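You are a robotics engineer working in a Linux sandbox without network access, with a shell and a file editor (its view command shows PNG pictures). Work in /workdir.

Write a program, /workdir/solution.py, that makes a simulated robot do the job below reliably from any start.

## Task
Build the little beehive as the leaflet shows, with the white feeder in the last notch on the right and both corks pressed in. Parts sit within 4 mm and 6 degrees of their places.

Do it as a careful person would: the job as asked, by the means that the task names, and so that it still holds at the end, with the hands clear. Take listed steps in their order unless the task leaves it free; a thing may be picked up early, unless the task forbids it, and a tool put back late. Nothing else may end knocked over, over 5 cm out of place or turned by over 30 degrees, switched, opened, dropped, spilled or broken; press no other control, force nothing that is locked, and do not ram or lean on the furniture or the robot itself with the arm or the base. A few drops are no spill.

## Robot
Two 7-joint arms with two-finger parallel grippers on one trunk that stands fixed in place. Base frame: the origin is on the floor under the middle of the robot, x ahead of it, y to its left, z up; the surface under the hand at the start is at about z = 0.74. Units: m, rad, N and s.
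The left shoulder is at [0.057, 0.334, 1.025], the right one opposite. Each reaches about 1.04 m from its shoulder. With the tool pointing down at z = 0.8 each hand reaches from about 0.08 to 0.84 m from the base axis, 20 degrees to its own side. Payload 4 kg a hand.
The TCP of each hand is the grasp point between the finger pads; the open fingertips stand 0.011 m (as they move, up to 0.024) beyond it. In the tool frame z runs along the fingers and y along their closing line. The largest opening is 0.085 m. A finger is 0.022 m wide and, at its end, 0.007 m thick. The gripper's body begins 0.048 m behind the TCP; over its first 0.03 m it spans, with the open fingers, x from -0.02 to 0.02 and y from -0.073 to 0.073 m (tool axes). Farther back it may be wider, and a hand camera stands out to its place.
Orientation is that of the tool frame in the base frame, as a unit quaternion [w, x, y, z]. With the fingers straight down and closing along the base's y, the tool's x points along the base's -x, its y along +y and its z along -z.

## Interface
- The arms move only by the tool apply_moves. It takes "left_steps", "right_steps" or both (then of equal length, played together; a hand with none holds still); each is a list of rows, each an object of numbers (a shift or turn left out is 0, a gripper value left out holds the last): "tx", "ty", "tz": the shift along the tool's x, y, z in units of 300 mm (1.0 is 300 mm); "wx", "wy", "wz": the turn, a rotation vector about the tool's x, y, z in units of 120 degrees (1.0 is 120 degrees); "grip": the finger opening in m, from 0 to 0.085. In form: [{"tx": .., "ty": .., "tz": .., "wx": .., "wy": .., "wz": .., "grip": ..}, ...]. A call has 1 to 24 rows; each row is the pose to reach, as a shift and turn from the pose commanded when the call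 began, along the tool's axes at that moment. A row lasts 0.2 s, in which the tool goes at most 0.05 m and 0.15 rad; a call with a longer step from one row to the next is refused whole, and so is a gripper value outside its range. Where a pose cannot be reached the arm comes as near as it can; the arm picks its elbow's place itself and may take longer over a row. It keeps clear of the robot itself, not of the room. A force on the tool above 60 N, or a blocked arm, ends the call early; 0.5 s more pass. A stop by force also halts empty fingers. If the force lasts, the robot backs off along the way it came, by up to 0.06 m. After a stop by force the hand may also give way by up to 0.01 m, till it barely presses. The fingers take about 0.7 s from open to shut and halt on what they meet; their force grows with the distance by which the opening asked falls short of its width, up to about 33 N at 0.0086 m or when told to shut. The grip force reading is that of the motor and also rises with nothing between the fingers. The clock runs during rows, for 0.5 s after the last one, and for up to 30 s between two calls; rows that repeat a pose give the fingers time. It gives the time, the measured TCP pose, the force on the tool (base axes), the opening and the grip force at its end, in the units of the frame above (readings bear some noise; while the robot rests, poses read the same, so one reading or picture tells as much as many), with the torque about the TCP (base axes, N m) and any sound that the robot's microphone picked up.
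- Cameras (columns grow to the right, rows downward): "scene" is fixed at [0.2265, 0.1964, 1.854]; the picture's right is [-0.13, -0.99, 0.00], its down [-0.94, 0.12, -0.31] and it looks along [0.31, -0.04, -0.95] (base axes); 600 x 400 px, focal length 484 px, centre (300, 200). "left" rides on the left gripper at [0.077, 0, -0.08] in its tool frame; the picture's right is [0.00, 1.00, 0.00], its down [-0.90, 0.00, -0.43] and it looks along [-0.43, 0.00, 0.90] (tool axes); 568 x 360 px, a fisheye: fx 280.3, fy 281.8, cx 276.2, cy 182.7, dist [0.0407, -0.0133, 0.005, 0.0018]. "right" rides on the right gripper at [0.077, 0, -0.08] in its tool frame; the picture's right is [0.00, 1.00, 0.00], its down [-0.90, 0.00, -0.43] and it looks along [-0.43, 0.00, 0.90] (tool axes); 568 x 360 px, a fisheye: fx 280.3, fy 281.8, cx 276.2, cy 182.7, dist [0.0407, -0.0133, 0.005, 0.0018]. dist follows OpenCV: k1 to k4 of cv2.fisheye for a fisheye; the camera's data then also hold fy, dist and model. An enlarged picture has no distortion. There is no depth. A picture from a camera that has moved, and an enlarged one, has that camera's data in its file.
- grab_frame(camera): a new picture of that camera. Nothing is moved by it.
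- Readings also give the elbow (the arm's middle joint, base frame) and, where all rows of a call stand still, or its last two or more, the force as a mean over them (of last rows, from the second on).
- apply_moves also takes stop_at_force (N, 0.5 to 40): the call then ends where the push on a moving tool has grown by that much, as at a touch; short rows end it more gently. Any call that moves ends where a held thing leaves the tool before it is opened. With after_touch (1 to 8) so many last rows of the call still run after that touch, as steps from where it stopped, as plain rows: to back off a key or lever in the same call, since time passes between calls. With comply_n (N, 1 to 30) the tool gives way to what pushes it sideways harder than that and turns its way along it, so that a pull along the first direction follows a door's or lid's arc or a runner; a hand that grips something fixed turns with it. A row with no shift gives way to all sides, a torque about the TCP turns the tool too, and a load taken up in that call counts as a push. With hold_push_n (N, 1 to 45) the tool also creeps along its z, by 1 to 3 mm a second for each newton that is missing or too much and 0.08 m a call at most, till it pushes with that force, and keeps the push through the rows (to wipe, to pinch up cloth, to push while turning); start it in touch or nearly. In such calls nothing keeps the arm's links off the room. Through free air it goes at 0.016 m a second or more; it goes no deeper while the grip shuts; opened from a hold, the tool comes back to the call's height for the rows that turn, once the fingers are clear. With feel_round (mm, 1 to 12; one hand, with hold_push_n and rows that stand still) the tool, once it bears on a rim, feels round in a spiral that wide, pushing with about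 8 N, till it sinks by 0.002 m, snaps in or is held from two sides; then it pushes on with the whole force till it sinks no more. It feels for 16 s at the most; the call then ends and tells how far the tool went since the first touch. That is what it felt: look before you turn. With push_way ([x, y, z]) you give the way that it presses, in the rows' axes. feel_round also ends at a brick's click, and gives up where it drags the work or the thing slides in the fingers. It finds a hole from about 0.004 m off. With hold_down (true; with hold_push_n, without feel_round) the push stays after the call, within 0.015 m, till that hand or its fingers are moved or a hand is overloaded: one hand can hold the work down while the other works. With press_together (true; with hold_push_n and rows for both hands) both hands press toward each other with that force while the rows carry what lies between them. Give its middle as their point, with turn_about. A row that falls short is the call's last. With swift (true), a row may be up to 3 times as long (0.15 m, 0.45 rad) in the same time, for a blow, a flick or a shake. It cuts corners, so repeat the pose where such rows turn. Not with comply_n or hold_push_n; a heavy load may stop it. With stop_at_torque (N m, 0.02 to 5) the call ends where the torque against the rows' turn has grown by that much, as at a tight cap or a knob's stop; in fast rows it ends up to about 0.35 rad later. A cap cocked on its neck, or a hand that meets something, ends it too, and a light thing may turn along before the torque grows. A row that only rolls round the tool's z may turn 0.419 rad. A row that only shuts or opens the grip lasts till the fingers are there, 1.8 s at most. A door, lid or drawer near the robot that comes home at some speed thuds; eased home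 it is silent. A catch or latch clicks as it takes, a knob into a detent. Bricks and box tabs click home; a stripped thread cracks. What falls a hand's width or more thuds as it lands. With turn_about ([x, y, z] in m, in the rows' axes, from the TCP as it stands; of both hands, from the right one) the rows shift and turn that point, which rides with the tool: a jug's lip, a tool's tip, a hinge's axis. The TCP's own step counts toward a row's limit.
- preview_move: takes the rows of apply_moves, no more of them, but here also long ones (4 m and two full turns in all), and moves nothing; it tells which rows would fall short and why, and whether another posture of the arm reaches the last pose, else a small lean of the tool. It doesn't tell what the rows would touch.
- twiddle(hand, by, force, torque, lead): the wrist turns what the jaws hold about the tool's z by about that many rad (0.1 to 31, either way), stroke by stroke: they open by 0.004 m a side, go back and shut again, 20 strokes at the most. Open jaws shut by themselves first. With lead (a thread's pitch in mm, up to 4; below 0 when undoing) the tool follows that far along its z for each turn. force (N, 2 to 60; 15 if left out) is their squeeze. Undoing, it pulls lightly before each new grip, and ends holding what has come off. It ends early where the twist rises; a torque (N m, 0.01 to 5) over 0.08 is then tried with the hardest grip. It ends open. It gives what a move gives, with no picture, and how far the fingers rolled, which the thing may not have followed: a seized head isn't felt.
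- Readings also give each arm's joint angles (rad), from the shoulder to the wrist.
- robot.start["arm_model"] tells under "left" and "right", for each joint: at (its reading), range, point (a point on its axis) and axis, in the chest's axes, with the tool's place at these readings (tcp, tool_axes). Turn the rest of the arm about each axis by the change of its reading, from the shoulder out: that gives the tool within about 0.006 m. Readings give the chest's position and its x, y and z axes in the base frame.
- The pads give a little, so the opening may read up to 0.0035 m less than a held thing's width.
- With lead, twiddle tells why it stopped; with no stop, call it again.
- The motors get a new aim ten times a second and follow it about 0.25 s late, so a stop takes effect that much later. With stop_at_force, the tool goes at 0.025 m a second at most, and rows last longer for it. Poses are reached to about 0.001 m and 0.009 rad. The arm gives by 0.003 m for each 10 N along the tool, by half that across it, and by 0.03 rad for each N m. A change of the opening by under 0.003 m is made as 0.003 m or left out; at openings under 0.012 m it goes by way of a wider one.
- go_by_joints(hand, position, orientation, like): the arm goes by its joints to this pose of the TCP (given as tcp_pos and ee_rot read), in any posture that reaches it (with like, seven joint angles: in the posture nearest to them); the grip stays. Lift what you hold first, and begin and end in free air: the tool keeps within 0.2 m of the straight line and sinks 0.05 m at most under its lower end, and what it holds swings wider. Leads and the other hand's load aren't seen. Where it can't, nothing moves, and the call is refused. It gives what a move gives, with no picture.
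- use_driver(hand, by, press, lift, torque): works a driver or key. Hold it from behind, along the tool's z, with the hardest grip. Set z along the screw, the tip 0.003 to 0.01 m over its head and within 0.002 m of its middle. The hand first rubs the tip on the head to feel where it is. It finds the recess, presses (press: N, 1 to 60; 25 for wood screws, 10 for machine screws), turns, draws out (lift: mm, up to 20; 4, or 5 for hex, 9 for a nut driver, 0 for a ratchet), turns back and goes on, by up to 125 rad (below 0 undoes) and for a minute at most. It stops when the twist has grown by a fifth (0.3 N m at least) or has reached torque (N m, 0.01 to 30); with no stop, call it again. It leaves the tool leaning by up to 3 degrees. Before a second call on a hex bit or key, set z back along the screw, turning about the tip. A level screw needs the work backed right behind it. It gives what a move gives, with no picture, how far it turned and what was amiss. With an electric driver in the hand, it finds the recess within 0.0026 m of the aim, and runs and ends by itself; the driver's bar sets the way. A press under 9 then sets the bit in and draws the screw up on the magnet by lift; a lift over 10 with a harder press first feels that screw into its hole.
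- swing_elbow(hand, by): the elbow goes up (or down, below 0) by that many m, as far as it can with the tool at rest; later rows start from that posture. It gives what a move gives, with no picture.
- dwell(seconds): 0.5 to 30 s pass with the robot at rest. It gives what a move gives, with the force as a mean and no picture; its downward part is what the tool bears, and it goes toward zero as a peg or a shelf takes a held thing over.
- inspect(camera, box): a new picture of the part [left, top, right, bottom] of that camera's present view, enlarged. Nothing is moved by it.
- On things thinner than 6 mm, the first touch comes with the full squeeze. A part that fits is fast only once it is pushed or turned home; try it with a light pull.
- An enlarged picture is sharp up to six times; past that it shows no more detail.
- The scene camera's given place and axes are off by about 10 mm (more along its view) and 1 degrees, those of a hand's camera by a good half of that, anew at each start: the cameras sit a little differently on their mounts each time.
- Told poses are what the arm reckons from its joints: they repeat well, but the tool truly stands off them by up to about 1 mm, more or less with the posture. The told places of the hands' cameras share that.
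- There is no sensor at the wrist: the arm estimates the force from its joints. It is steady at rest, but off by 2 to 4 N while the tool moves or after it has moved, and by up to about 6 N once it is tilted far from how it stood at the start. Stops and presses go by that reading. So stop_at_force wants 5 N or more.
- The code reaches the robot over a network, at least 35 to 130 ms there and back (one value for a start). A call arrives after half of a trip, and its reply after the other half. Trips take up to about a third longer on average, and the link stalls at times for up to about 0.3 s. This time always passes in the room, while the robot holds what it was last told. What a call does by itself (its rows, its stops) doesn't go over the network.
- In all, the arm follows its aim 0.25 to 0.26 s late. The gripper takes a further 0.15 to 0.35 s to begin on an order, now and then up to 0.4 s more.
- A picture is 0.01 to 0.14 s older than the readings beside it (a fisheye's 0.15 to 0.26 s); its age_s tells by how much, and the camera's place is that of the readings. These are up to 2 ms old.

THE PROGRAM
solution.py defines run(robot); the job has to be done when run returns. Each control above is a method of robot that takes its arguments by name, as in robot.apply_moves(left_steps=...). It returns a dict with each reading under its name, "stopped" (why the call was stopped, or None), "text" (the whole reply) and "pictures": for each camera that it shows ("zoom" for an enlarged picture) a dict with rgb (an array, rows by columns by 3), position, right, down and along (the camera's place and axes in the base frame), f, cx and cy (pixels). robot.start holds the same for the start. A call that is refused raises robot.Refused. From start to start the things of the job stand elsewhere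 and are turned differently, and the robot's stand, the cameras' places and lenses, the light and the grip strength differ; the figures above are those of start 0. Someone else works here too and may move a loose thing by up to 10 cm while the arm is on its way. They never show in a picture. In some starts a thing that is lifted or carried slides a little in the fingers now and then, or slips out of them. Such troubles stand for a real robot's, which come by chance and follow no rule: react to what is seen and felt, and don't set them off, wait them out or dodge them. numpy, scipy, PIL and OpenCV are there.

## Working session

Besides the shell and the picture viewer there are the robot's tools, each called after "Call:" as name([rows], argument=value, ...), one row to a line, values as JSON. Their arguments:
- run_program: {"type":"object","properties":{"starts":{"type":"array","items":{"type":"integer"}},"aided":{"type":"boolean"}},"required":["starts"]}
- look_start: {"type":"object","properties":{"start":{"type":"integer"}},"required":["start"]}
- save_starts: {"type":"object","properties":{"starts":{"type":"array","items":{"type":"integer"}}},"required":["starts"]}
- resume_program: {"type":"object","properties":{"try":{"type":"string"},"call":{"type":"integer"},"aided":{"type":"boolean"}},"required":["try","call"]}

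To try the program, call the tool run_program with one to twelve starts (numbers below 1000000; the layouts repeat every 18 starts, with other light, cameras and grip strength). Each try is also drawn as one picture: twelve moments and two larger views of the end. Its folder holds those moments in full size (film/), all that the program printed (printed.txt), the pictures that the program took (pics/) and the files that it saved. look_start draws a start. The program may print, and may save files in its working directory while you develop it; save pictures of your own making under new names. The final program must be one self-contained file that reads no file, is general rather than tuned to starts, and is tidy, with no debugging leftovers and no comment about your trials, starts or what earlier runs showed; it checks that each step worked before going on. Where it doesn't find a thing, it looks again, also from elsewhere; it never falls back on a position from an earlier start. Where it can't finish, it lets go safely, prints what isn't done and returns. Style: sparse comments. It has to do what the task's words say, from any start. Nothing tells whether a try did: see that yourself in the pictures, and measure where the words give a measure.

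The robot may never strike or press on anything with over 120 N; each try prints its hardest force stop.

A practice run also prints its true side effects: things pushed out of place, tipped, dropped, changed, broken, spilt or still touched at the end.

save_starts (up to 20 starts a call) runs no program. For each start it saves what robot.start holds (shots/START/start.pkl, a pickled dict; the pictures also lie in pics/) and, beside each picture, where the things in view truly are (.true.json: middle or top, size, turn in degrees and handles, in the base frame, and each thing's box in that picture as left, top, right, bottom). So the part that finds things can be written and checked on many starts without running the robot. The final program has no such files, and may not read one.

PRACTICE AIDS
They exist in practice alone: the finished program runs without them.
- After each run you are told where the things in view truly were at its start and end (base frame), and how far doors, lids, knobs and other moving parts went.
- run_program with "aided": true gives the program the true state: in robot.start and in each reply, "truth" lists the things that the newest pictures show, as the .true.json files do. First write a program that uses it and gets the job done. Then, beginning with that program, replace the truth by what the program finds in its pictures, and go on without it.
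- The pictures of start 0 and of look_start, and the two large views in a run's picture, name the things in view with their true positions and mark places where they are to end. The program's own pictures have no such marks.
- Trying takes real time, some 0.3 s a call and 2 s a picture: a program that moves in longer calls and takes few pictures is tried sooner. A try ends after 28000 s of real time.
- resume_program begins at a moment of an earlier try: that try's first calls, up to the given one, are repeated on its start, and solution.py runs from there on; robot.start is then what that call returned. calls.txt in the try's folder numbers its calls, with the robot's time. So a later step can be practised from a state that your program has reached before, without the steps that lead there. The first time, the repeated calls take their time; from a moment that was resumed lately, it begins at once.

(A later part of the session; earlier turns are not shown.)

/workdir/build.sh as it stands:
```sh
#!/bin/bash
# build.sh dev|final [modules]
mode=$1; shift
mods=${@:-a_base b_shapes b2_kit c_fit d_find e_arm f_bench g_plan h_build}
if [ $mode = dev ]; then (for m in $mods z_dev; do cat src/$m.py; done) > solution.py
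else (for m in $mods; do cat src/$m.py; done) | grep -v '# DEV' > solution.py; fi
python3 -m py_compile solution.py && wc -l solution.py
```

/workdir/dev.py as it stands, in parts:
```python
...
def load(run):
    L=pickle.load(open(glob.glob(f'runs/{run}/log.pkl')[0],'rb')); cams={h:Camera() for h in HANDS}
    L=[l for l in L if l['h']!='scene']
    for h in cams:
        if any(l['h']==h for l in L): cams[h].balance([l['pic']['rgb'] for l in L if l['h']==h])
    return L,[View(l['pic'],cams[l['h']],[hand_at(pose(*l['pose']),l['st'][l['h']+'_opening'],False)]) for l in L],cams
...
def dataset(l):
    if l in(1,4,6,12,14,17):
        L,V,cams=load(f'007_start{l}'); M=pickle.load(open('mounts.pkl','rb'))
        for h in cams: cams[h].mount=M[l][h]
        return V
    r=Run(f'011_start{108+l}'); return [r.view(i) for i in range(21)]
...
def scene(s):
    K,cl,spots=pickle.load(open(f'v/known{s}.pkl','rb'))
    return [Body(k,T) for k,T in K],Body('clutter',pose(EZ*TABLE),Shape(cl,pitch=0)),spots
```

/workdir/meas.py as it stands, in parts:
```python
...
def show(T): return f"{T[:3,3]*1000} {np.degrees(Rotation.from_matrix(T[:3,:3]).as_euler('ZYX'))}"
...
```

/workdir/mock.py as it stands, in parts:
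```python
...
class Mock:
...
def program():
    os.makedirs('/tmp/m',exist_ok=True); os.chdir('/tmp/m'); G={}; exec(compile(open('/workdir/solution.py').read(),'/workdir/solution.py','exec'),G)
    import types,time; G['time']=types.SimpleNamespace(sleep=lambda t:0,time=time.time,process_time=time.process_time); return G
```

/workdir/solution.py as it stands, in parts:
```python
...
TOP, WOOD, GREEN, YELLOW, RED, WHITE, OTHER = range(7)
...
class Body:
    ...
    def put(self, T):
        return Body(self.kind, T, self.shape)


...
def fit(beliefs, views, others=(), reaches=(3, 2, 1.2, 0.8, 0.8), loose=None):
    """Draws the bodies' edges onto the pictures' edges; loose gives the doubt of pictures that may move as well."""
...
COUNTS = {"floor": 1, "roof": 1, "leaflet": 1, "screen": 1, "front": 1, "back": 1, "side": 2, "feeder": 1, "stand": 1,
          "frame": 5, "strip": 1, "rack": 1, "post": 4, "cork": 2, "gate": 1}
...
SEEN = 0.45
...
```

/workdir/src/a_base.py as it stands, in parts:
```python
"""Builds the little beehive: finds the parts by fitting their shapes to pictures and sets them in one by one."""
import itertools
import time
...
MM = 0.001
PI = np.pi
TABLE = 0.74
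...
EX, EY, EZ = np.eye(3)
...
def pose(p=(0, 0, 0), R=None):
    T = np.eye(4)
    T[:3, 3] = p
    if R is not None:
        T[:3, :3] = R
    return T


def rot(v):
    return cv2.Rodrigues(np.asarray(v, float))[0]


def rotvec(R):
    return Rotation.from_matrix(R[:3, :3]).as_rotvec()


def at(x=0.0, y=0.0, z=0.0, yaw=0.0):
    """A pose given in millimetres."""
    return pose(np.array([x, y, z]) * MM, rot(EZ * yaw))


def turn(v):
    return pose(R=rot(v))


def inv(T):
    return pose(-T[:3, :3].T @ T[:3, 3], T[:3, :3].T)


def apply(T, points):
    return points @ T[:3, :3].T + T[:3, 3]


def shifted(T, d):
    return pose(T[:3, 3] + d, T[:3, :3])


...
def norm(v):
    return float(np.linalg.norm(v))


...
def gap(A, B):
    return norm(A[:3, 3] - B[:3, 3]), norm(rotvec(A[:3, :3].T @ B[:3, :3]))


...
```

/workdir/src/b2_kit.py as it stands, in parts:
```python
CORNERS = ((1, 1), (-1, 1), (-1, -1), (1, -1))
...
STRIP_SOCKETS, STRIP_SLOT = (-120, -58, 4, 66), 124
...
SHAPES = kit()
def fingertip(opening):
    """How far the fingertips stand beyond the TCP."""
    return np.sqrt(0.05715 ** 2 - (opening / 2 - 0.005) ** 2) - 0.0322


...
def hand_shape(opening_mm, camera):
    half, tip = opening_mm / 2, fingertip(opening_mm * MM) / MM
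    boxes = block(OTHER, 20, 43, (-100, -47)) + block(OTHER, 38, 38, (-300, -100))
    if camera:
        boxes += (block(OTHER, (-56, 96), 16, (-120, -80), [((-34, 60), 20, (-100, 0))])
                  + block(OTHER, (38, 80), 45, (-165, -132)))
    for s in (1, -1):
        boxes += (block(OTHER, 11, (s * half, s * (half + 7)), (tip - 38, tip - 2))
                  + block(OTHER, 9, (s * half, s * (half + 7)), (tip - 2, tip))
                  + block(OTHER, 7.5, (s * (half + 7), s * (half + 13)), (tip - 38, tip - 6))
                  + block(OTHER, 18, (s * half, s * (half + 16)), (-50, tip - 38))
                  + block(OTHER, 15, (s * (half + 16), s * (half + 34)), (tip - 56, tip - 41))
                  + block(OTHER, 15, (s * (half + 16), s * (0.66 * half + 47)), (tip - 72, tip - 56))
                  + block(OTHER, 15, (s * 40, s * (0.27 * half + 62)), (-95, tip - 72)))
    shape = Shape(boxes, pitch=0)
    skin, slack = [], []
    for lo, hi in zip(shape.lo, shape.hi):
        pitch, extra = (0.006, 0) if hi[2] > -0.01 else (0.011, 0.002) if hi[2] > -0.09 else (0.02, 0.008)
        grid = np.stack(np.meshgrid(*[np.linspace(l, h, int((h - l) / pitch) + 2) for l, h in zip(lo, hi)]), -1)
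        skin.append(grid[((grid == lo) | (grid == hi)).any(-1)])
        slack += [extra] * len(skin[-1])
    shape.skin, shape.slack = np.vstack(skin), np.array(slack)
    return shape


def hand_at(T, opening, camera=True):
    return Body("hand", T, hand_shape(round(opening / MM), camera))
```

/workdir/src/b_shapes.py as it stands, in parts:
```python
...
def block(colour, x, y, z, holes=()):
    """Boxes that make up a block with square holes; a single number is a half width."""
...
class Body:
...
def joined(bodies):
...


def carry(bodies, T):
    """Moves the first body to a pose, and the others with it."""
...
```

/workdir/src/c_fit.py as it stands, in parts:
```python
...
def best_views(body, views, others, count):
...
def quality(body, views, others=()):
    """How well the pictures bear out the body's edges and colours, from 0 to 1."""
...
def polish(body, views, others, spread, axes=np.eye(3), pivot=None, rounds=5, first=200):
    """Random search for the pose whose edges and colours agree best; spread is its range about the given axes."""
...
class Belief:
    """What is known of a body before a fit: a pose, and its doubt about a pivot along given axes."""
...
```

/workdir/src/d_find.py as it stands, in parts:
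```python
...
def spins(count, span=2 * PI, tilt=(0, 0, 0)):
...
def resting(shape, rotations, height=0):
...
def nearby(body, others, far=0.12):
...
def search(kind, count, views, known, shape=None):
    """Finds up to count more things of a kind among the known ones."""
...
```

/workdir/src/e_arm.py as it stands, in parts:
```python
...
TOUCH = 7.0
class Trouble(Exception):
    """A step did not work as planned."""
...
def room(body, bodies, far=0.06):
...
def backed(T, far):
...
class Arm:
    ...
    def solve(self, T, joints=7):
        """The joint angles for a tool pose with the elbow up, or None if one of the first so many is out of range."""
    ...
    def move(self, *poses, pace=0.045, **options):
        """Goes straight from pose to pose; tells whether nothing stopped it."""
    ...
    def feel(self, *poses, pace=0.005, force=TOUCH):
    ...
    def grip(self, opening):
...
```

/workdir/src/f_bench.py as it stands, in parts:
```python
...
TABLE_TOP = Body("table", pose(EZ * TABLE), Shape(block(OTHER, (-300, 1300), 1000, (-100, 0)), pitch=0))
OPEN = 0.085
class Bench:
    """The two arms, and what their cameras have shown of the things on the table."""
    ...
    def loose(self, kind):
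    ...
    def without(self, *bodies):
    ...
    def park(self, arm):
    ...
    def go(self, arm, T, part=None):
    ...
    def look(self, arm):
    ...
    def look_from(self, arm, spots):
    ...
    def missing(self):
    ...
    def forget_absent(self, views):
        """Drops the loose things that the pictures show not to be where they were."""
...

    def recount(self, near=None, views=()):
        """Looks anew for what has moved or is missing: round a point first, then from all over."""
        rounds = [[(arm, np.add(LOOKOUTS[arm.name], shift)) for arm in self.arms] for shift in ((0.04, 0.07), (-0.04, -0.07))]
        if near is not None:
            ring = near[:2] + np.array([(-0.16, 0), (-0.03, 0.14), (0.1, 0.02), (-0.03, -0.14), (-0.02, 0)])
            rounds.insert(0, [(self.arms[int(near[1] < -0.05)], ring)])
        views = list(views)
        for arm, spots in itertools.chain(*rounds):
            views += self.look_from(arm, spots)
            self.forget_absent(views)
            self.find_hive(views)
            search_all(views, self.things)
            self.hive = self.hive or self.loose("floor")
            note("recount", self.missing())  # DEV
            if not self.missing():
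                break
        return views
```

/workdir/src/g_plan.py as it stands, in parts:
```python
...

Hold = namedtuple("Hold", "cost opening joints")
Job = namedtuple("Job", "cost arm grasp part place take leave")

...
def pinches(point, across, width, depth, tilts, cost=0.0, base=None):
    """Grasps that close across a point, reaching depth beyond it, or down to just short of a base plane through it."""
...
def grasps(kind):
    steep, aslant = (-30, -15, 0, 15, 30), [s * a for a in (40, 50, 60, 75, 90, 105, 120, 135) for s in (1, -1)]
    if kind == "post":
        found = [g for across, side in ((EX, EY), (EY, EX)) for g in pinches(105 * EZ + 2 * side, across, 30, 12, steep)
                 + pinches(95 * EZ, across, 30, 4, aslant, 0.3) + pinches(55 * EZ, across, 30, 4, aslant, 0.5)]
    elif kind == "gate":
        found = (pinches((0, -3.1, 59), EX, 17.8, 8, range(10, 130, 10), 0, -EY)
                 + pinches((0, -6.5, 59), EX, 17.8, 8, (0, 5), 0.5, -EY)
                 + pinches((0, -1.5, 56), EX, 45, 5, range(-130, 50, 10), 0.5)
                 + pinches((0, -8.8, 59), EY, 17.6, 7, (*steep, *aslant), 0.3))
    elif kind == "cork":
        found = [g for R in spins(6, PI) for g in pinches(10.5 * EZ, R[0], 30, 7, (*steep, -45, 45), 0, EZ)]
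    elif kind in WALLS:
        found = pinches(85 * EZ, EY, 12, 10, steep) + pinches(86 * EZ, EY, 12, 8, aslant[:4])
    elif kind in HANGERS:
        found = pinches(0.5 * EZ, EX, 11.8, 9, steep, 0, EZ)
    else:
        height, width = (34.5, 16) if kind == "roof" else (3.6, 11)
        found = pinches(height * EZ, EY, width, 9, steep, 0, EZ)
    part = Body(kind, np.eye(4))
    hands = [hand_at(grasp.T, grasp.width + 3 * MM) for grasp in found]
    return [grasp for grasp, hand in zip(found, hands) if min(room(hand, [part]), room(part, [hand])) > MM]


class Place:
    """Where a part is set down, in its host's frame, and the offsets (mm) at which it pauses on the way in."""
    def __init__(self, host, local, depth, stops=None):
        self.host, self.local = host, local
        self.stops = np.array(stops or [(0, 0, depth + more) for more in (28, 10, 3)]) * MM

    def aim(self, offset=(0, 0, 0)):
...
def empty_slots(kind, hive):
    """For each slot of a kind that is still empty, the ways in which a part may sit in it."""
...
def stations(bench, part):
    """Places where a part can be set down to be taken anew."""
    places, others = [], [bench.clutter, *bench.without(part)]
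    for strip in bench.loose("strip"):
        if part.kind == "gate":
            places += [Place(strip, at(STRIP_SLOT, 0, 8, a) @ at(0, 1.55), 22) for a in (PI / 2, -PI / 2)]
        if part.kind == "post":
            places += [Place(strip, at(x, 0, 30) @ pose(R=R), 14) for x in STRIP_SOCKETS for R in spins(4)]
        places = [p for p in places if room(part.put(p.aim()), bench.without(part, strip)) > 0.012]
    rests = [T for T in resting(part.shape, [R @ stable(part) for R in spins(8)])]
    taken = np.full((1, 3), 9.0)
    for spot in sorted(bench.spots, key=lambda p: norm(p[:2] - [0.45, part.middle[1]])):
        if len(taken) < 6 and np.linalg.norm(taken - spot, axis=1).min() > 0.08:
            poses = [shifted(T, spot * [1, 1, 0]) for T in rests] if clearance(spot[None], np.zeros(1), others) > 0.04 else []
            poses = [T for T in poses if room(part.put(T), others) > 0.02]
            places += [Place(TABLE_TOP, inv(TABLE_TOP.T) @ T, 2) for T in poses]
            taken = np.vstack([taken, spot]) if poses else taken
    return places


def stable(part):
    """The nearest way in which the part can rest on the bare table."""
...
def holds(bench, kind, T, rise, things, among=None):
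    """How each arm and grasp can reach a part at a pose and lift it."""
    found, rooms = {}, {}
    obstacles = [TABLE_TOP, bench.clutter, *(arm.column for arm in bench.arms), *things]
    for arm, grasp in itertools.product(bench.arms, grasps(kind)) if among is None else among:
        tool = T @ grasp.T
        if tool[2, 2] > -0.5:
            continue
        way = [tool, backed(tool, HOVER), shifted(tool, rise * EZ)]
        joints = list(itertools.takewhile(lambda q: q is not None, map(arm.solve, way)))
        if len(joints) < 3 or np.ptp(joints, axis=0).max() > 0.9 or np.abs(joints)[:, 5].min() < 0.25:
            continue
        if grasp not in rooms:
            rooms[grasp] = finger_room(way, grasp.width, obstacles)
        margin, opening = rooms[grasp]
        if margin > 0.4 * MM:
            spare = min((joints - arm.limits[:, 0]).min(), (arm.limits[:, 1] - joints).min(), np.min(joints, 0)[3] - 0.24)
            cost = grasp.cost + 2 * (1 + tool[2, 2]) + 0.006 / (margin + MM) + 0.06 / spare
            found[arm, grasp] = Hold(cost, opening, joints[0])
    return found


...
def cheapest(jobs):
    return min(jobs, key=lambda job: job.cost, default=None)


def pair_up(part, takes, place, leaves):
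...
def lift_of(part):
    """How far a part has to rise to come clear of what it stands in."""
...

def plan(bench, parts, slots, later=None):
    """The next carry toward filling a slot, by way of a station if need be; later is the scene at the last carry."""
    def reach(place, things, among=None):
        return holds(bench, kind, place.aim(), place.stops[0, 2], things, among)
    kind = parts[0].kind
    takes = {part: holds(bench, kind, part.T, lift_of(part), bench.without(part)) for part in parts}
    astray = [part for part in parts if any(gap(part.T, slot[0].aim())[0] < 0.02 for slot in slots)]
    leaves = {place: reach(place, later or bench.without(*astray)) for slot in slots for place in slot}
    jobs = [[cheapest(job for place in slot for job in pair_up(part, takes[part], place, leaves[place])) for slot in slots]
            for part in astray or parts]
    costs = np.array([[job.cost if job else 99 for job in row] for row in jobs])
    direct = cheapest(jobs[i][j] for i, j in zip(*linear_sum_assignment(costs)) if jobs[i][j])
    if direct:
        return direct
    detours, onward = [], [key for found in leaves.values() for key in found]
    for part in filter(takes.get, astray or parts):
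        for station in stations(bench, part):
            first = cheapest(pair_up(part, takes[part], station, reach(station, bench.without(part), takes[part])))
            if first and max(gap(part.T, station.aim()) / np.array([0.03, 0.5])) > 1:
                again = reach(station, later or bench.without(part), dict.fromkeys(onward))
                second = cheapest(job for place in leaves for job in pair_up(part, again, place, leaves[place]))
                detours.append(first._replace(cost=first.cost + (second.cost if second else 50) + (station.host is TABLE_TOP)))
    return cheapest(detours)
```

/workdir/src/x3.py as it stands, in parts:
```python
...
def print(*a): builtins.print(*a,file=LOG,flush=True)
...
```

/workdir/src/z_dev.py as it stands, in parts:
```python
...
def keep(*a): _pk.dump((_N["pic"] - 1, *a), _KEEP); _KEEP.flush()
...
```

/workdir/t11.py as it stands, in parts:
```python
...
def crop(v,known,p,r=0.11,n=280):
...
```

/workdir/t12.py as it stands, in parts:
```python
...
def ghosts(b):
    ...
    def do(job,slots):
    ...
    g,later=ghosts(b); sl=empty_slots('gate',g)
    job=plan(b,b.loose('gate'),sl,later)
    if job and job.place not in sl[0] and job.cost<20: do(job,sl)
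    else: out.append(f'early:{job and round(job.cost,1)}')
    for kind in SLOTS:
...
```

```bash
cd /workdir; cat > t14.py <<'E'
exec(open('t12.py').read().split('for s in map')[0])
for s,kind in ((0,'side'),(4,'back'),(17,'back'),(4,'side')):
    b=Bench(types.SimpleNamespace(start=pickle.load(open(f'shots/{s}/start.pkl','rb'))))
    b.things,b.clutter,b.spots=scene(s); b.hive=b.loose('floor')
    g,later=ghosts(b); g=[x for x in g if x.kind=='post']
    print(s,kind,b.arms[0].lengths*1000)
    for slot in empty_slots(kind,b.hive):
      R=[]
      for a in b.arms:
       for x in range(-60,61,15):
        for t in range(-60,61,5):
          for G in pinches((x,0,90),EY,12,8,[t]):
            if abs(x)>SHAPES[kind].half[0]*1000-15: continue
            tool=slot[0].aim()@G.T; up=shifted(tool,.135*EZ)
            r=norm(backed(up,a.lengths[2])[:3,3]-a.shoulder)
            if r<0.735:
                m=room(hand_at(tool,.02),g)
                if m>0.002: R.append((round(r,3),a.name[0],x,t,round(m*1000),a.solve(shifted(tool,.03*EZ)) is not None))
      print(sorted(R)[:4])
E
python3 t14.py
```

```text
0 side [420.75 314.38 309.5 ]
[(0.487, 'l', 15, -45, 4, True), (0.487, 'l', 15, -45, 7, True), (0.498, 'l', 15, -40, 9, True), (0.498, 'l', 15, -40, 10, True)]
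[(0.674, 'l', 15, -45, 4, True), (0.674, 'l', 15, -45, 7, True), (0.682, 'l', 15, -40, 9, True), (0.682, 'l', 15, -40, 10, True)]
4 back [420.79 314.34 309.5 ]
[(0.708, 'l', -15, -45, 5, True), (0.708, 'l', -15, -45, 6, True), (0.714, 'l', 60, -50, 7, True), (0.717, 'l', -15, -40, 10, True)]
17 back [420.76 314.37 309.5 ]
[(0.71, 'r', -60, 50, 7, True), (0.713, 'r', 15, 45, 5, True), (0.713, 'r', 15, 45, 6, True), (0.716, 'r', -45, 45, 6, True)]
4 side [420.79 314.34 309.5 ]
[(0.519, 'r', 15, -45, 4, True), (0.519, 'r', 15, -45, 7, True), (0.544, 'r', 15, -40, 9, True), (0.544, 'r', 15, -40, 10, True)]
[(0.504, 'l', 15, -45, 4, True), (0.504, 'l', 15, -45, 7, True), (0.528, 'l', 15, -40, 9, True), (0.528, 'l', 15, -40, 10, True)]
```

```bash
cd /workdir; python3 - <<'E'
src=open('t11.py').read().split('rows=[]')[0]; exec(src)
rows=[]
for s in (3,12,16,0):
    V=dataset(s); known=scene(s)[0]; g=[b for b in known if b.kind=='gate'][0]; p=g.middle
    print(s,show(g.T),[(b.kind,round(room(g,[b])*1000,1)) for b in known if b is not g and room(g,[b])<0.04])
    vs=best_views(g,V,nearby(g,known),4)
    r=[crop(v,known,p,0.07,250) for v in vs]
    while len(r)<4: r.append(r[0]*0)
    rows.append(np.hstack(r))
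cv2.imwrite('v/m.png',np.vstack(rows)[:,:,::-1])
E
```

```text
3 [345.34 283.91 741.61] [-0.7   0.26 73.21] [('front', 14.6), ('rack', 3.1)]
12 [549.12 164.62 757.64] [ 74.4   47.19 -87.28] [('back', -0.1), ('strip', 0.8), ('rack', 1.0)]
16 [705.81 534.44 742.56] [-3.7   0.46 73.65] [('strip', 5.0)]
0 [690.01 -62.67 740.91] [ 87.83  -0.3  -90.89] [('floor', 12.3), ('roof', 38.8)]
```

View /workdir/v/m.png

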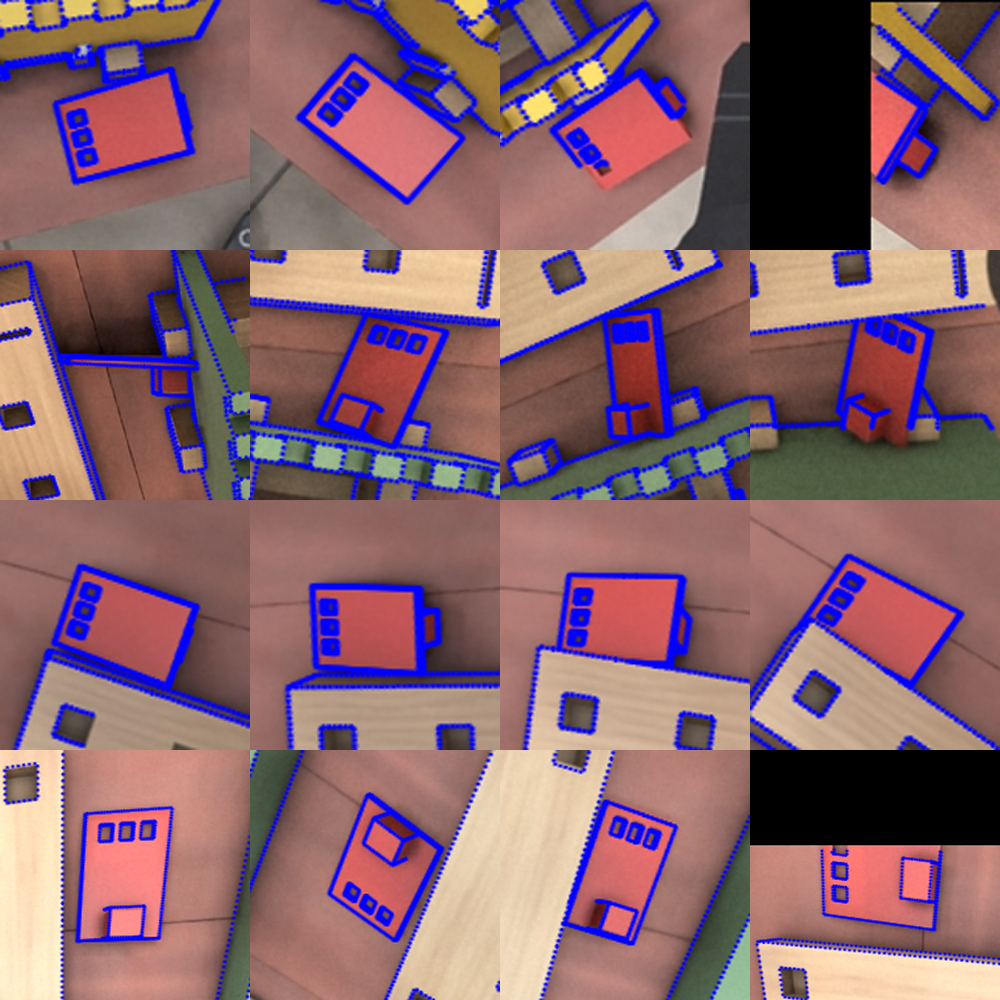

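```bash
cd /workdir; python3 - <<'E'
p='src/g_plan.py'; s=open(p).read()
s=s.replace('''        found = pinches(85 * EZ, EY, 12, 10, steep) + pinches(86 * EZ, EY, 12, 8, aslant[:4])
''','''        found = pinches(85 * EZ, EY, 12, 10, steep)
        for s in (1, -1):
            found += pinches((-15 * s, 0, 90), EY, 12, 8, (40 * s, 45 * s))
''')
s=s.replace('''                 + pinches((0, -8.8, 59), EY, 17.6, 7, (*steep, *aslant), 0.3))
''','''                 + pinches((0, -1.5, 26), EX, 45, 4.5, (-74,), 1.5)
                 + pinches((0, -8.8, 59), EY, 17.6, 7, (*steep, *aslant), 0.3)
                 + [g for s in (1, -1) for g in pinches((14 * s, -1.5, 37), EY, 3.1, 6, s * np.arange(50, 130, 10), 1)])
''')
s=s.replace("grasp.width + 3 * MM) for grasp in found]","grasp.width + 8 * MM) for grasp in found]")
s=s.replace("if tool[2, 2] > -0.5:","if tool[2, 2] > -0.3:")
s=s.replace('''    for strip in bench.loose("strip"):
        if part.kind == "gate":
            places += [Place(strip, at(STRIP_SLOT, 0, 8, a) @ at(0, 1.55), 22) for a in (PI / 2, -PI / 2)]
        if part.kind == "post":
            places += [Place(strip, at(x, 0, 30) @ pose(R=R), 14) for x in STRIP_SOCKETS for R in spins(4)]
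        places = [p for p in places if room(part.put(p.aim()), bench.without(part, strip)) > 0.012]
    rests = [T for T in resting(part.shape, [R @ stable(part) for R in spins(8)])]
''','''    for holder, kind, T, depth in BERTHS:
        for host in bench.loose(holder) * (kind == part.kind):
            if room(part.put(host.T @ T), bench.without(part, host)) > 0.012:
                places.append(Place(host, T, depth))
    if part.kind in WALLS + HANGERS:
        return places
    rests = resting(part.shape, [R @ stable(part) for R in spins(8)])
''')
s=s.replace('''
Hold = namedtuple''','''BERTHS = [*(("strip", "post", at(x, 0, 30) @ pose(R=R), 14) for x in STRIP_SOCKETS for R in spins(4)),
          *(("strip", "gate", at(STRIP_SLOT, 0, 8, a) @ at(0, 1.55), 22) for a in (PI / 2, -PI / 2)),
          *(("rack", "gate", at(x, y, 7, a) @ at(0, 4.6) @ turn(EX * 0.26), 24)
            for x in (45, -45) for y in (-75, -25, 25, 75) for a in (0, PI))]

Hold = namedtuple''')
a=s.index("def plan(")
s=s[:a]+'''def reach(bench, kind, place, things, among=None):
    return holds(bench, kind, place.aim(), place.stops[0, 2], things, among)


def plan(bench, parts, slots):
    """The next carry toward filling one of the slots."""
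    astray = [part for part in parts if any(gap(part.T, slot[0].aim())[0] < 0.02 for slot in slots)]
    kind, parts = parts[0].kind, astray or parts
    takes = {part: holds(bench, kind, part.T, lift_of(part), bench.without(part)) for part in parts}
    leaves = {place: reach(bench, kind, place, bench.without(*astray)) for slot in slots for place in slot}
    jobs = [[cheapest(job for place in slot for job in pair_up(part, takes[part], place, leaves[place])) for slot in slots]
            for part in parts]
    costs = np.array([[job.cost if job else 99 for job in row] for row in jobs])
    return (cheapest(jobs[i][j] for i, j in zip(*linear_sum_assignment(costs)))
            or cheapest(detour(bench, part, takes[part], leaves.values(), bench.without(part)) for part in parts))


def detour(bench, part, takes, leaves, later):
    """A carry to a station from which the part can go on; later are the things that will stand around by then."""
    onward, places = {}, stations(bench, part) if takes else []
    for key, hold in itertools.chain(*(found.items() for found in leaves)):
        onward[key] = min(hold.cost, onward.get(key, np.inf))
    for _ in range(2):
        remaining = {place: min(hold.cost + onward[key] for key, hold in again.items()) for place in places
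                     for again in [reach(bench, part.kind, place, later, onward)] if again}
        best = cheapest(job._replace(cost=job.cost + cost) for place, cost in remaining.items()
                        for job in pair_up(part, takes, place, reach(bench, part.kind, place, bench.without(part), takes)))
        if best:
            return best
        onward = {}
        for place in sorted(remaining, key=remaining.get)[:10]:
            for key, hold in reach(bench, part.kind, place, later).items():
                onward[key] = min(hold.cost + remaining[place], onward.get(key, np.inf))
    return None


'''
s=s.replace("return min(jobs, key=lambda job: job.cost, default=None)","return min(filter(None, jobs), key=lambda job: job.cost, default=None)")
s=s.replace("for more in (28, 10, 3)]","for more in (24, 9, 3)]")
open(p,'w').write(s)
p='src/b2_kit.py'; s=open(p).read()
s=s.replace("+ block(OTHER, (38, 80), 45, (-165, -132)))","+ block(OTHER, (38, 80), 45, (-165, -132)) + block(OTHER, 50, 50, (-360, -250)))")
open(p,'w').write(s)
s=open('t12.py').read()
s=s.replace('''    job=plan(b,b.loose('gate'),sl,later)
    if job and job.place not in sl[0] and job.cost<20: do(job,sl)
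''','''    gate=b.loose('gate')[0]
    job=detour(b,gate,holds(b,'gate',gate.T,lift_of(gate),b.without(gate)),[reach(b,'gate',sl[0][0],later)],later)
    if job and (s==12 or not holds(b,'gate',gate.T,lift_of(gate),later)): do(job,sl)
''')
open('t12.py','w').write(s)
E
(python3 t12.py 0 1 2 3 4 5 6 7 8 > v/o1 2>&1 &) ; python3 t12.py 9 10 11 12 13 14 15 16 17 > v/o2 2>&1; sleep 20; cat v/o1 v/o2
```

```text
0 31s gate>strip:r4.9[31,60,w18+10]
1 48s early:5.1 post>table:l6.9[15,15,w30+24] post>strip:l4.5[30,60,w30+24] gate>rack:l5.3[34,25,w45+16]
2 60s early:9.0 gate>table:l8.1[16,16,w45+24] gate>rack:l5.0[24,35,w45+24]
3 28s early:None FAIL-gate
4 25s early:None post>table:l8.8[30,30,w30+24] post:l5.4[30,60,w30+24] gate>rack:r5.2[24,35,w45+24]
5 39s gate>table:l9.0[16,16,w45+24] post>table:l5.5[15,15,w30+24] gate>rack:l5.1[24,35,w45+24]
6 44s early:None post>strip:l4.9[13,60,w30+24] gate>rack:l5.2[24,35,w45+24] cork:r4.4[45,45,w30+16]
7 37s early:5.9 gate>rack:l5.0[23,35,w45+24]
8 34s early:8.6 gate>rack:l5.5[34,25,w45+24] cork:r4.9[45,45,w30+24]
9 49s early:6.6 gate>table:l9.3[6,6,w45+4] gate>rack:l5.2[24,35,w45+24]
10 46s early:8.4 gate>table:r7.9[4,4,w45+24] gate>rack:l5.4[44,15,w45+24]
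11 63s early:7.8 gate>table:l7.4[6,6,w45+24] gate>rack:l5.0[24,35,w45+24]
12 36s gate>table:l10.6[44,10,w3+7] gate>rack:r5.1[40,52,w18+24] FAIL-feeder
13 36s early:6.0 gate>rack:l5.7[14,45,w45+24]
14 42s early:7.8 gate>rack:l5.1[33,25,w45+24]
15 39s early:8.7 post>table:l5.5[15,15,w30+24] gate>rack:l5.1[24,35,w45+16]
16 28s early:None FAIL-gate
17 29s early:10.1 gate>rack:r11.9[1,59,w45+24] gate:l3.6[20,5,w18+24]
```

```bash
cd /workdir; cat > src/h_build.py <<'E'
# ---------------------------------------------------------------- carrying a part

CLOSE = 0.4
SEATED = 2.5 * MM
PRESS = 32.0
NUDGES = ((0, 0), (0, 0), (0, 1), (1, 0), (-1, 0), (0, -1), (1, 2), (-1, -2))


class Lost(Trouble):
    """A part is not where it was thought to be."""


def sideways(part, T):
    """How far the part's underside lies beside where it would at that pose."""
    shape = part.shape
    corners = shape.middle + shape.half * np.array([(a, b, -1) for a, b in CORNERS])
    return np.linalg.norm((apply(T, corners) - apply(part.T, corners))[:, :2], axis=1).max()


def refit(belief, view, others, spread=None):
    """Fits one body to a picture, if need be after a wider search."""
    body, trials = belief.body, []
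    for wide in (False, True):
        if not wide or spread is not None and trials[0][0] < SURE + 0.1:
            body.T = belief.T
            if wide:
                polish(body, [view], others, spread, belief.axes, belief.pivot, first=600)
            fit([belief], [view], others, (2, 1.5, 1, 0.7, 0.7))
            trials.append((quality(body, [view], others) - 0.03 * wide, body.T))
    body.quality, body.T = max(trials, key=lambda trial: trial[0])


class Carry:
    """One job: a part is taken, brought over its place, let in and released."""

    def __init__(self, bench, job):
        self.bench, self.job = bench, job
        self.arm, self.part, self.grasp = job.arm, job.part, job.grasp
        self.origin, self.held = None, None

    def spot(self, wide):
        """Looks at the part where it stands."""
        view, others = self.bench.look(self.arm), self.bench.without(self.part)
        seen = settle(self.part.put(self.part.T), [view], others, wide)
        if seen.quality < SURE or self.part.kind == "gate":
            seen = max(seen, settle(self.part.put(self.part.T), [view], others, wide, True), key=lambda b: b.quality)
        note("spot", self.part.kind, round(seen.quality, 2), *shown(seen.T, self.part.T))  # DEV
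        keep("scene", [(b.kind, b.T) for b in [seen, *others]])  # DEV
        if seen.quality < CLOSE:
            raise Lost(f"the {self.part.kind} is not where it was")
        self.part.T = seen.T
        return view

    def approach(self):
        """Hovers over the part; tells whether a close look bears out the plan."""
        before = self.part.T
        self.bench.go(self.arm, backed(before @ self.grasp.T, HOVER))
        if self.bench.forget_absent([self.spot(1.0)]):
            self.bench.recount(self.part.middle)
            return False
        found = holds(self.bench, self.part.kind, self.part.T, lift_of(self.part), self.bench.without(self.part),
                      [(self.arm, self.grasp)])
        for hold in found.values():
            self.job = self.job._replace(take=hold.opening)
        return bool(found) and gap(before, self.part.T)[1] < 0.4

    def take(self):
        arm, part = self.arm, self.part
        arm.grip(self.job.take)
        for far in (0.04, 0.034, 0.012, 0):
            aim = backed(part.T @ self.grasp.T, far)
            if not arm.feel(aim, pace=0.005 if far else 0.002) and gap(arm.pose, aim)[0] > 3 * MM:
                raise Trouble(f"the fingers met something beside the {part.kind}")
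            if far == 0.04:
                before = part.T
                self.spot(0.4)
                if gap(before, part.T)[1] > 0.4:
                    raise Trouble(f"the {part.kind} lies otherwise than it seemed")
        arm.grip(0)
        if abs(arm.opening - self.grasp.width) > min(3.5 * MM, 0.7 * self.grasp.width):
            raise Trouble(f"the fingers did not close on the {part.kind}")
        error = inv(arm.pose) @ part.T @ self.grasp.T
        self.held = pose(error[:3, 3] * [1, 0, 1], rot(rotvec(error) * EY)) @ inv(self.grasp.T)
        part.T = arm.pose @ self.held
        self.origin = Place(TABLE_TOP, inv(TABLE_TOP.T) @ part.T, lift_of(part) / MM - 20)
        top = shifted(arm.pose, lift_of(part) * EZ)
        if not (arm.feel(top, force=12) or arm.feel(top, force=12)):
            raise Trouble(f"the {part.kind} does not come free")

    def check_grip(self):
        if self.arm.opening < 0.5 * self.grasp.width:
            self.held = None
            raise Lost(f"the {self.part.kind} slipped out")
        self.part.T = self.arm.pose @ self.held

    def sight(self, place, wide=False):
        """Measures the held part and its place in one picture."""
        self.check_grip()
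        bench, part, tool = self.bench, self.part, self.arm.pose
        view, others = bench.look(self.arm), bench.without(part)
        pads = apply(tool, (fingertip(self.grasp.width) - 0.008) * EZ)
        doubt = np.array([0.002, 0.0005, 0.002, 0.005, 0.03, 0.005]) * (1 if wide else 0.3)
        before = part.T, place.aim()  # DEV
        refit(Belief(part, doubt, tool[:3, :3], pads), view, others, (0.003, 0, 0.004, 0, 0.07, 0))
        self.held = inv(tool) @ part.T
        group = bench.hive if place.host in bench.hive else [place.host]
        if place.host is not TABLE_TOP and part.kind != "roof":
            whole = joined(group)
            refit(Belief(whole, (0.002, 0.002, 0.001, 0.002, 0.002, 0.01), pivot=place.aim()[:3, 3]), view,
                  bench.without(*group), (0.003, 0.003, 0.001, 0, 0, 0.02) if wide else None)
            note("   host", round(whole.quality, 2), *shown(whole.T @ inv(group[0].T) @ before[1], before[1]))  # DEV
            if wide and whole.quality < CLOSE - 0.1:
                raise Trouble(f"the {place.host.kind} is not where it was")
            carry(group, whole.T)
            if place.host is not group[0]:
                refit(Belief(place.host, (0.001, 0.001, 0.0005, 0.005, 0.002, 0.005), pivot=place.aim()[:3, 3]), view,
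                      bench.without(place.host))
        note("   held", round(part.quality, 2), *shown(part.T, before[0]), "off", *shown(part.T, place.aim()))  # DEV
        keep("scene", [(b.kind, b.T) for b in bench.things])  # DEV

    def tool_at(self, place, offset):
        return place.aim(offset) @ inv(self.held)

    def line_up(self, place, stops):
        for k, stop in enumerate(stops):
            for attempt in range(4):
                if (k or attempt) and not self.arm.feel(self.tool_at(place, stop), pace=0.004):
                    return False
                self.sight(place, wide=k == 0)
                if sideways(self.part, place.aim(stop)) < (0.6 if k == len(stops) - 1 else 1.5 if k else 3) * MM:
                    break
        return True

    def let_in(self, place, mouth):
        """Lowers the part from just above its mouth; tells whether it came down to its seat."""
        force, top = PRESS if self.part.kind == "cork" and place.host.kind == "roof" else TOUCH, mouth[2]
        levels = [(top - 0.011, 0.0015), *((z, 0.005) for z in np.linspace(top - 0.011, 0.005, int(top / 0.04) + 2)[1:])]
        for level, pace in levels * (top > 0.02) + [(-0.0005 * force, 0.0015)]:
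            aim = self.tool_at(place, np.r_[mouth[:2], level])
            for push in (force, force + 5):
                self.arm.feel(aim, pace=pace, force=push)
                self.check_grip()
                if self.height(place) < max(level, 0) + SEATED:
                    break
            else:
                return False
            self.sight(place)
        return self.height(place) < SEATED + MM

    def height(self, place):
        return self.part.T[2, 3] - place.aim()[2, 3]

    def bring(self, place):
        self.check_grip()
        self.bench.go(self.arm, self.tool_at(place, place.stops[0]), self.part)
        for nudge in NUDGES:
            stops = place.stops + place.local[:3, :2] @ nudge * [MM, MM, 0]
            if self.line_up(place, stops) and self.let_in(place, stops[-1]):
                return
            self.check_grip()
            note("RETRY", self.part.kind, self.height(place))  # DEV
            self.arm.feel(shifted(self.arm.pose, (stops[0, 2] - self.height(place)) * EZ), force=15)
        raise Trouble(f"the {self.part.kind} does not go in")

    def release(self, opening):
        self.held = None
        self.arm.grip(opening)
        clear = backed(self.arm.pose, HOVER)
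        self.arm.feel(backed(self.arm.pose, 0.03), force=10)
        self.arm.move(clear)
        self.arm.grip(OPEN)

    def press(self, place):
        """Presses a cork home with the closed fingertips."""
        R = self.arm.pose[:3, :3]
        tip = R @ [-np.clip(0.06 * R[2, 0], -0.009, 0.009), 0, fingertip(0)]
        start, top = self.arm.pose, pose(apply(place.aim(), 22.5 * MM * EZ) - tip, R)
        self.arm.grip(0)
        self.arm.move(shifted(top, 0.018 * EZ))
        self.arm.feel(shifted(top, -0.014 * EZ), pace=0.002, force=PRESS)
        note("pressed", (self.arm.pose[:3, 3] - top[:3, 3]) / MM)  # DEV
        self.arm.move(shifted(top, 0.018 * EZ), start)
        self.arm.grip(OPEN)

    def sits(self, place):
        """Looks whether the released part stayed in its place."""
        self.spot(0.4)
        far, angle = gap(self.part.T @ pose(self.part.shape.middle), place.aim() @ pose(self.part.shape.middle))
        note("SITS", self.part.kind, round(far / MM, 1), round(np.degrees(angle), 1), self.arm.readings["clock"])  # DEV
        return far < 3.5 * MM and (angle < 0.09 or self.part.kind == "cork")

    def run(self):
        place = self.job.place
        self.take()
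        self.bring(place)
        self.release(self.job.leave)
        if place.host.kind == "rack":
            self.part.T = place.aim() @ at(0, 2.3) @ turn(EX * 0.15)
        if place.host.kind == "roof":
            self.press(place)
        if self.sits(place) and place.host in self.bench.hive:
            self.part.T = place.aim()
            self.bench.hive.append(self.part)

    def abandon(self):
        """Sets a held part back where it came from, and frees the hand."""
        if self.held is not None:
            try:
                self.bring(self.origin)
            except Trouble:
                if self.held is not None:
                    self.arm.feel(shifted(self.arm.pose, (TABLE - self.arm.pose[2, 3]) * EZ))
                    self.part.T = self.arm.pose @ self.held
        if self.arm.opening < OPEN - 0.003:
            self.release(self.job.take)


# ---------------------------------------------------------------- the whole job

def perform(bench, job):
    """Tries a job; tells whether it went without trouble."""
    note("JOB", job.part.kind, job.part.middle, "to", job.place.host.kind, job.arm.name, round(job.cost, 1), job.grasp.width,  # DEV
         np.degrees(np.arccos([-(T @ job.grasp.T)[2, 2] for T in (job.part.T, job.place.aim())])).round())  # DEV
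    carrying = Carry(bench, job)
    try:
        if job.part.kind == "roof":
            bench.measure_hive(job.arm, job.place.aim(job.place.stops[0]) @ job.grasp.T)
        if not carrying.approach():
            return False
        carrying.run()
        return True
    except Trouble as trouble:
        note("TROUBLE", trouble)  # DEV
        carrying.abandon()
        if isinstance(trouble, Lost):
            bench.things.remove(job.part)
            bench.recount(job.part.middle)
        else:
            job.grasp.cost += 0.4
            if carrying.origin:
                bench.recount(job.place.aim()[:3, 3])
        return False


def drag_clear(bench, part):
    """Slides a flat part, under the closed fingertips, to where the fingers can get round it."""
    others, options = [bench.clutter, *bench.without(part)], []
    faces = apply(part.T, part.shape.face)
    top = max(faces[np.linalg.norm((faces - part.middle)[:, :2], axis=1) < 0.006], key=lambda p: p[2])
    for way in (0.025 * R[0] for R in spins(12)):
        free = min(room(part.put(shifted(part.T, way * share)), others) for share in (0.3, 0.6, 1))
        after = free > MM and holds(bench, part.kind, shifted(part.T, way), lift_of(part), others)
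        for arm, R in itertools.product(bench.arms, spins(12, tilt=EX * PI)) if after else ():
            T = pose(top + fingertip(0) * EZ, R)
            margin = min(room(hand_at(shifted(T, d), 0), others, 0.012) for d in (0, way, 0.04 * EZ))
            if margin > 3 * MM and all(arm.solve(shifted(T, d)) is not None for d in (0, way, 0.06 * EZ, way + 0.06 * EZ)):
                options.append((min(hold.cost for hold in after.values()) + 0.01 / margin - 20 * free, arm, T, way))
    if not options:
        raise Trouble(f"no way was found to take the {part.kind}")
    _, arm, T, way = min(options, key=lambda option: option[0])
    note("DRAG", way)  # DEV
    bench.go(arm, shifted(T, 0.06 * EZ))
    arm.grip(0)
    arm.feel(shifted(T, 0.008 * EZ))
    arm.feel(shifted(T, -0.008 * EZ), pace=0.001)
    arm.feel(shifted(arm.pose, -MM * EZ), shifted(arm.pose, way - MM * EZ), pace=0.003, force=20)
    arm.move(shifted(T, way + 0.06 * EZ))
    arm.grip(OPEN)
    bench.things.remove(part)
    bench.recount(part.middle)


def clear_gate(bench):
    """Moves the gate early if the growing hive would shut it in, or if it leans on a wall."""
    shell = [Body(kind, bench.hive[0].T @ T) for kind in ("post", *WALLS) for T in SLOTS[kind][2]]
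    for _ in range(3):
        later = shell + [b for b in bench.things if b.kind not in ("screen", "post", "gate", *WALLS)]
        leaves = [reach(bench, "gate", empty_slots("gate", shell)[0][0], later)]
        for gate in bench.loose("gate"):
            now, then = (holds(bench, "gate", gate.T, lift_of(gate), things) for things in (bench.without(gate), later))
            hard = min((hold.cost for hold in then.values()), default=99) > min((hold.cost for hold in now.values()), default=99) + 0.5
            leans = room(gate, [b for b in bench.things if b.kind in WALLS]) < 2 * MM
            job = (hard or leans) and detour(bench, gate, now, leaves, later)
            if not job or perform(bench, job):
                return


def fill(bench, kind):
    for _ in range(8 + 4 * COUNTS[kind]):
        slots = empty_slots(kind, bench.hive)
        if not slots:
            return
        if not bench.loose(kind):
            bench.recount()
        if not bench.loose(kind):
            raise Trouble(f"a {kind} was not found")
        job = plan(bench, bench.loose(kind), slots[:1] if kind == "frame" else slots)
        if job:
            perform(bench, job)
        else:
            drag_clear(bench, bench.loose(kind)[0])
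    if empty_slots(kind, bench.hive):
        raise Trouble(f"too many tries with the {kind}")


def run(robot):
    bench, problem = Bench(robot), None
    try:
        bench.survey()
        note("FOUND", *(f"{b.kind} {b.quality:.2f}" for b in bench.things if b.quality < 0.66), bench.missing())  # DEV
        keep("scene", [(b.kind, b.T) for b in bench.things])  # DEV
        clear_gate(bench)
        for kind in SLOTS:
            fill(bench, kind)
    except Trouble as trouble:
        problem = trouble
    for arm in bench.arms:
        with contextlib.suppress(Trouble):
            bench.park(arm)
    left = [f"{n} x {kind}" for kind in SLOTS for n in [COUNTS[kind] - sum(b.kind == kind for b in bench.hive)] if n]
    print(f"Stopped: {problem}. Not set in: {', '.join(left)}." if left else "The hive is built.")
E
python3 - <<'E'
p='/workdir/src/f_bench.py'; s=open(p).read()
s=s.replace('''    def recount(self''','''    def measure_hive(self, arm, tool):
        """Measures the hive with an empty hand, for a part that will hide it."""
        self.go(arm, backed(tool, 0.04))
        whole = joined(self.hive)
        if settle(whole, [self.look(arm)], self.without(*self.hive), 0.3).quality < SEEN - 0.1:
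            self.recount(whole.middle)
            raise Trouble("the hive is not where it was")
        note("hive", whole.quality, *shown(whole.T, self.hive[0].T))  # DEV
        carry(self.hive, whole.T)

    def recount(self''')
open(p,'w').write(s)
p='/workdir/src/a_base.py'; s=open(p).read()
s=s.replace("import itertools","import contextlib\nimport itertools")
open(p,'w').write(s)
open('/workdir/src/z_dev.py','a').write('''def shown(A, B): return ((A[:3, 3] - B[:3, 3]) * 1000).round(1), np.degrees(rotvec(A @ inv(B))).round(1)
_run = run
def run(robot):
    try: _run(robot)
    except Exception:
        import traceback; note("CRASH", traceback.format_exc()); raise
''')
E
cat > t15.py <<'E'
# whole job on the kinematic mock, with perfect vision
from mock import *
import time
os.environ['OMP_NUM_THREADS']='1'
for s in map(int,sys.argv[1:]):
    G=program(); t0=time.time(); out=[]
    def note(*a):
        if a[0] in('TROUBLE','RETRY','DRAG','REFUSED','CRASH'): print('  ',s,*a)
    G['note']=note; G['keep']=lambda *a:0
    def survey(b):
        K,cl,b.spots=pickle.load(open(f'/workdir/v/known{s}.pkl','rb'))
        for a in b.arms: n=len(b.look_from(a,G['LOOKOUTS'][a.name])); assert n==len(G['LOOKOUTS'][a.name]),n
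        b.things=[G['Body'](k,T) for k,T in K]; b.clutter=G['Body']('clutter',G['pose']([0,0,.74]),G['Shape'](cl,pitch=0)); b.hive=b.loose('floor')
    def settle(b,*a): b.quality=.9; return b
    def refit(be,*a): be.body.quality=.9
    def sits(c,p): c.part.T=p.aim(); return True
    G['Bench'].survey=survey; G['settle']=settle; G['refit']=refit; G['absent']=lambda *a:False; G['Bench'].recount=lambda *a:0; G['Carry'].sits=sits
    m=Mock(s,G); G['run'](m); print(s,round(m.st['clock']),round(time.time()-t0),flush=True)
E
./build.sh dev; python3 t15.py 2 16
```

```text
1852 solution.py
   2 TROUBLE the fingers did not close on the screen
   2 TROUBLE the fingers did not close on the screen
   2 TROUBLE the fingers did not close on the screen
   2 TROUBLE the fingers did not close on the screen
   2 TROUBLE the fingers did not close on the screen
   2 TROUBLE the fingers did not close on the screen
   2 TROUBLE the fingers did not close on the screen
   2 TROUBLE the fingers did not close on the screen
   2 TROUBLE the fingers did not close on the screen
   2 TROUBLE the fingers did not close on the screen
   2 TROUBLE the fingers did not close on the screen
   2 TROUBLE the fingers did not close on the screen
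Stopped: too many tries with the screen. Not set in: 1 x screen, 4 x post, 2 x side, 1 x back, 1 x front, 1 x gate, 5 x frame, 1 x feeder, 1 x roof, 2 x cork.
2 297 10
   16 TROUBLE the fingers did not close on the screen
   16 TROUBLE the fingers did not close on the screen
   16 TROUBLE the fingers did not close on the screen
   16 TROUBLE the fingers did not close on the screen
   16 TROUBLE the fingers did not close on the screen
   16 TROUBLE the fingers did not close on the screen
   16 TROUBLE the fingers did not close on the screen
   16 TROUBLE the fingers did not close on the screen
   16 TROUBLE the fingers did not close on the screen
   16 TROUBLE the fingers did not close on the screen
   16 TROUBLE the fingers did not close on the screen
   16 TROUBLE the fingers did not close on the screen
Stopped: too many tries with the screen. Not set in: 1 x screen, 4 x post, 2 x side, 1 x back, 1 x front, 1 x gate, 5 x frame, 1 x feeder, 1 x roof, 2 x cork.
16 324 10
```

```bash
cd /workdir; python3 - <<'E'
s=open('t15.py').read()
s=s.replace("    m=Mock(s,G);","""    take=G['Carry'].take; grip=G['Arm'].grip; W=[0]
    def take2(c): W[0]=c.grasp.width; take(c); W[0]=0
    G['Carry'].take=take2; G['Arm'].grip=lambda a,o:grip(a,o or W[0])
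    m=Mock(s,G);""")
s=s.replace("print('  ',s,*a)","out.append(' '.join(map(str,a)))").replace("round(time.time()-t0),","round(time.time()-t0),{o:out.count(o) for o in out},")
s=s.replace("from mock import *\nimport time\nos.environ['OMP_NUM_THREADS']='1'","import os\nos.environ['OMP_NUM_THREADS']=os.environ['OPENBLAS_NUM_THREADS']='1'\nfrom mock import *\nimport time")
open('t15.py','w').write(s)
E
(python3 t15.py 2 7 8 > v/o1 2>&1 &); python3 t15.py 0 4 13 2>&1 | tail -20; sleep 5; tail v/o1
```

```text
         ~~~~^^^^^^^
  File "/workdir/solution.py", line 1820, in run
    clear_gate(bench)
    ~~~~~~~~~~^^^^^^^
  File "/workdir/solution.py", line 1792, in clear_gate
    if not job or perform(bench, job):
                  ~~~~~~~^^^^^^^^^^^^
  File "/workdir/solution.py", line 1738, in perform
    carrying.run()
    ~~~~~~~~~~~~^^
  File "/workdir/solution.py", line 1703, in run
    self.bring(place)
    ~~~~~~~~~~^^^^^^^
  File "/workdir/solution.py", line 1666, in bring
    if self.line_up(place, stops) and self.let_in(place, stops[-1]):
                                      ~~~~~~~~~~~^^^^^^^^^^^^^^^^^^
  File "/workdir/solution.py", line 1646, in let_in
    for level, pace in levels * (top > 0.02) + [(-0.0005 * force, 0.0015)]:
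                       ~~~~~~~^~~~~~~~~~~~~~
TypeError: can't multiply sequence by non-int of type 'numpy.bool'
  File "/workdir/solution.py", line 1703, in run
    self.bring(place)
    ~~~~~~~~~~^^^^^^^
  File "/workdir/solution.py", line 1666, in bring
    if self.line_up(place, stops) and self.let_in(place, stops[-1]):
                                      ~~~~~~~~~~~^^^^^^^^^^^^^^^^^^
  File "/workdir/solution.py", line 1646, in let_in
    for level, pace in levels * (top > 0.02) + [(-0.0005 * force, 0.0015)]:
                       ~~~~~~~^~~~~~~~~~~~~~
TypeError: can't multiply sequence by non-int of type 'numpy.bool'
```

```bash
cd /workdir; sed -i 's/in levels \* (top > 0.02) + /in (levels if top > 0.02 else []) + /' src/h_build.py; ./build.sh dev; (python3 t15.py 2 7 8 > v/o1 2>&1 &); python3 t15.py 0 4 13 2>&1 | tail -20; sleep 5; tail v/o1
```

```text
1852 solution.pyShell command timed out.
Tool interaction exceeded 880.0 seconds.
```

```bash

```

```text
(no output)
```

```bash
cd /workdir; ps aux --sort=-%mem | head -5 | cut -c1-150; free -m; cat v/o1 | tail; tail -5 /tmp/m/log.txt
```

```text
USER       PID %CPU %MEM    VSZ   RSS TTY      STAT START   TIME COMMAND
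root         1  0.3  0.3  67288 13160 ?        S<Ll 03:54   0:25 /process_api --firecracker-init --addr 0.0.0.0:2024 --max-ws-buffer-size 32768 --bloc
agent     3305  0.0  0.1   5392  4264 ?        Ss   05:48   0:00 bash /dev/fd/3
agent     3318  0.0  0.1   7112  4236 ?        R    05:48   0:00 ps aux --sort=-%mem
               total        used        free      shared  buff/cache   available
Mem:            3984         282        3796          13          59        3702
Swap:              0           0           0
SHORT left [ 58.235 138.099   3.713] [ 3.054 -2.199  3.054  2.531  3.054  2.042 -3.054]
SHORT left [ 58.237 138.103   3.713] [ 3.054 -2.199  3.054  2.531  3.054  2.042 -3.054]
SHORT left [ 58.238 138.106   3.713] [ 3.054 -2.199  3.054  2.531  3.054  2.042 -3.054]
SHORT left [ 58.24  138.11    3.713] [ 3.054 -2.199  3.054  2.531  3.054  2.042 -3.054]
SHORT left [ 58.242 138.114   3.713] [ 3.054 -2.199  3.054  2.531  3.054  2.042 -3.054]
SHORT left [ 58.243 138.118   3.713] [ 3.054 -2.199  3.054  2.531  3.054  2.042 -3.054]
SHORT left [ 58.245 138.121   3.714] [ 3.054 -2.199  3.054  2.531  3.054  2.042 -3.054]
SHORT left [ 58.246 138.125   3.714] [ 3.054 -2.199  3.054  2.531  3.054  2.042 -3.054]
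SHORT left [ 58.248 138.129   3.714] [ 3.054 -2.199  3.054  2.531  3.054  2.042 -3.054]
SHORT left [ 58.249 138.132   3.714]
```

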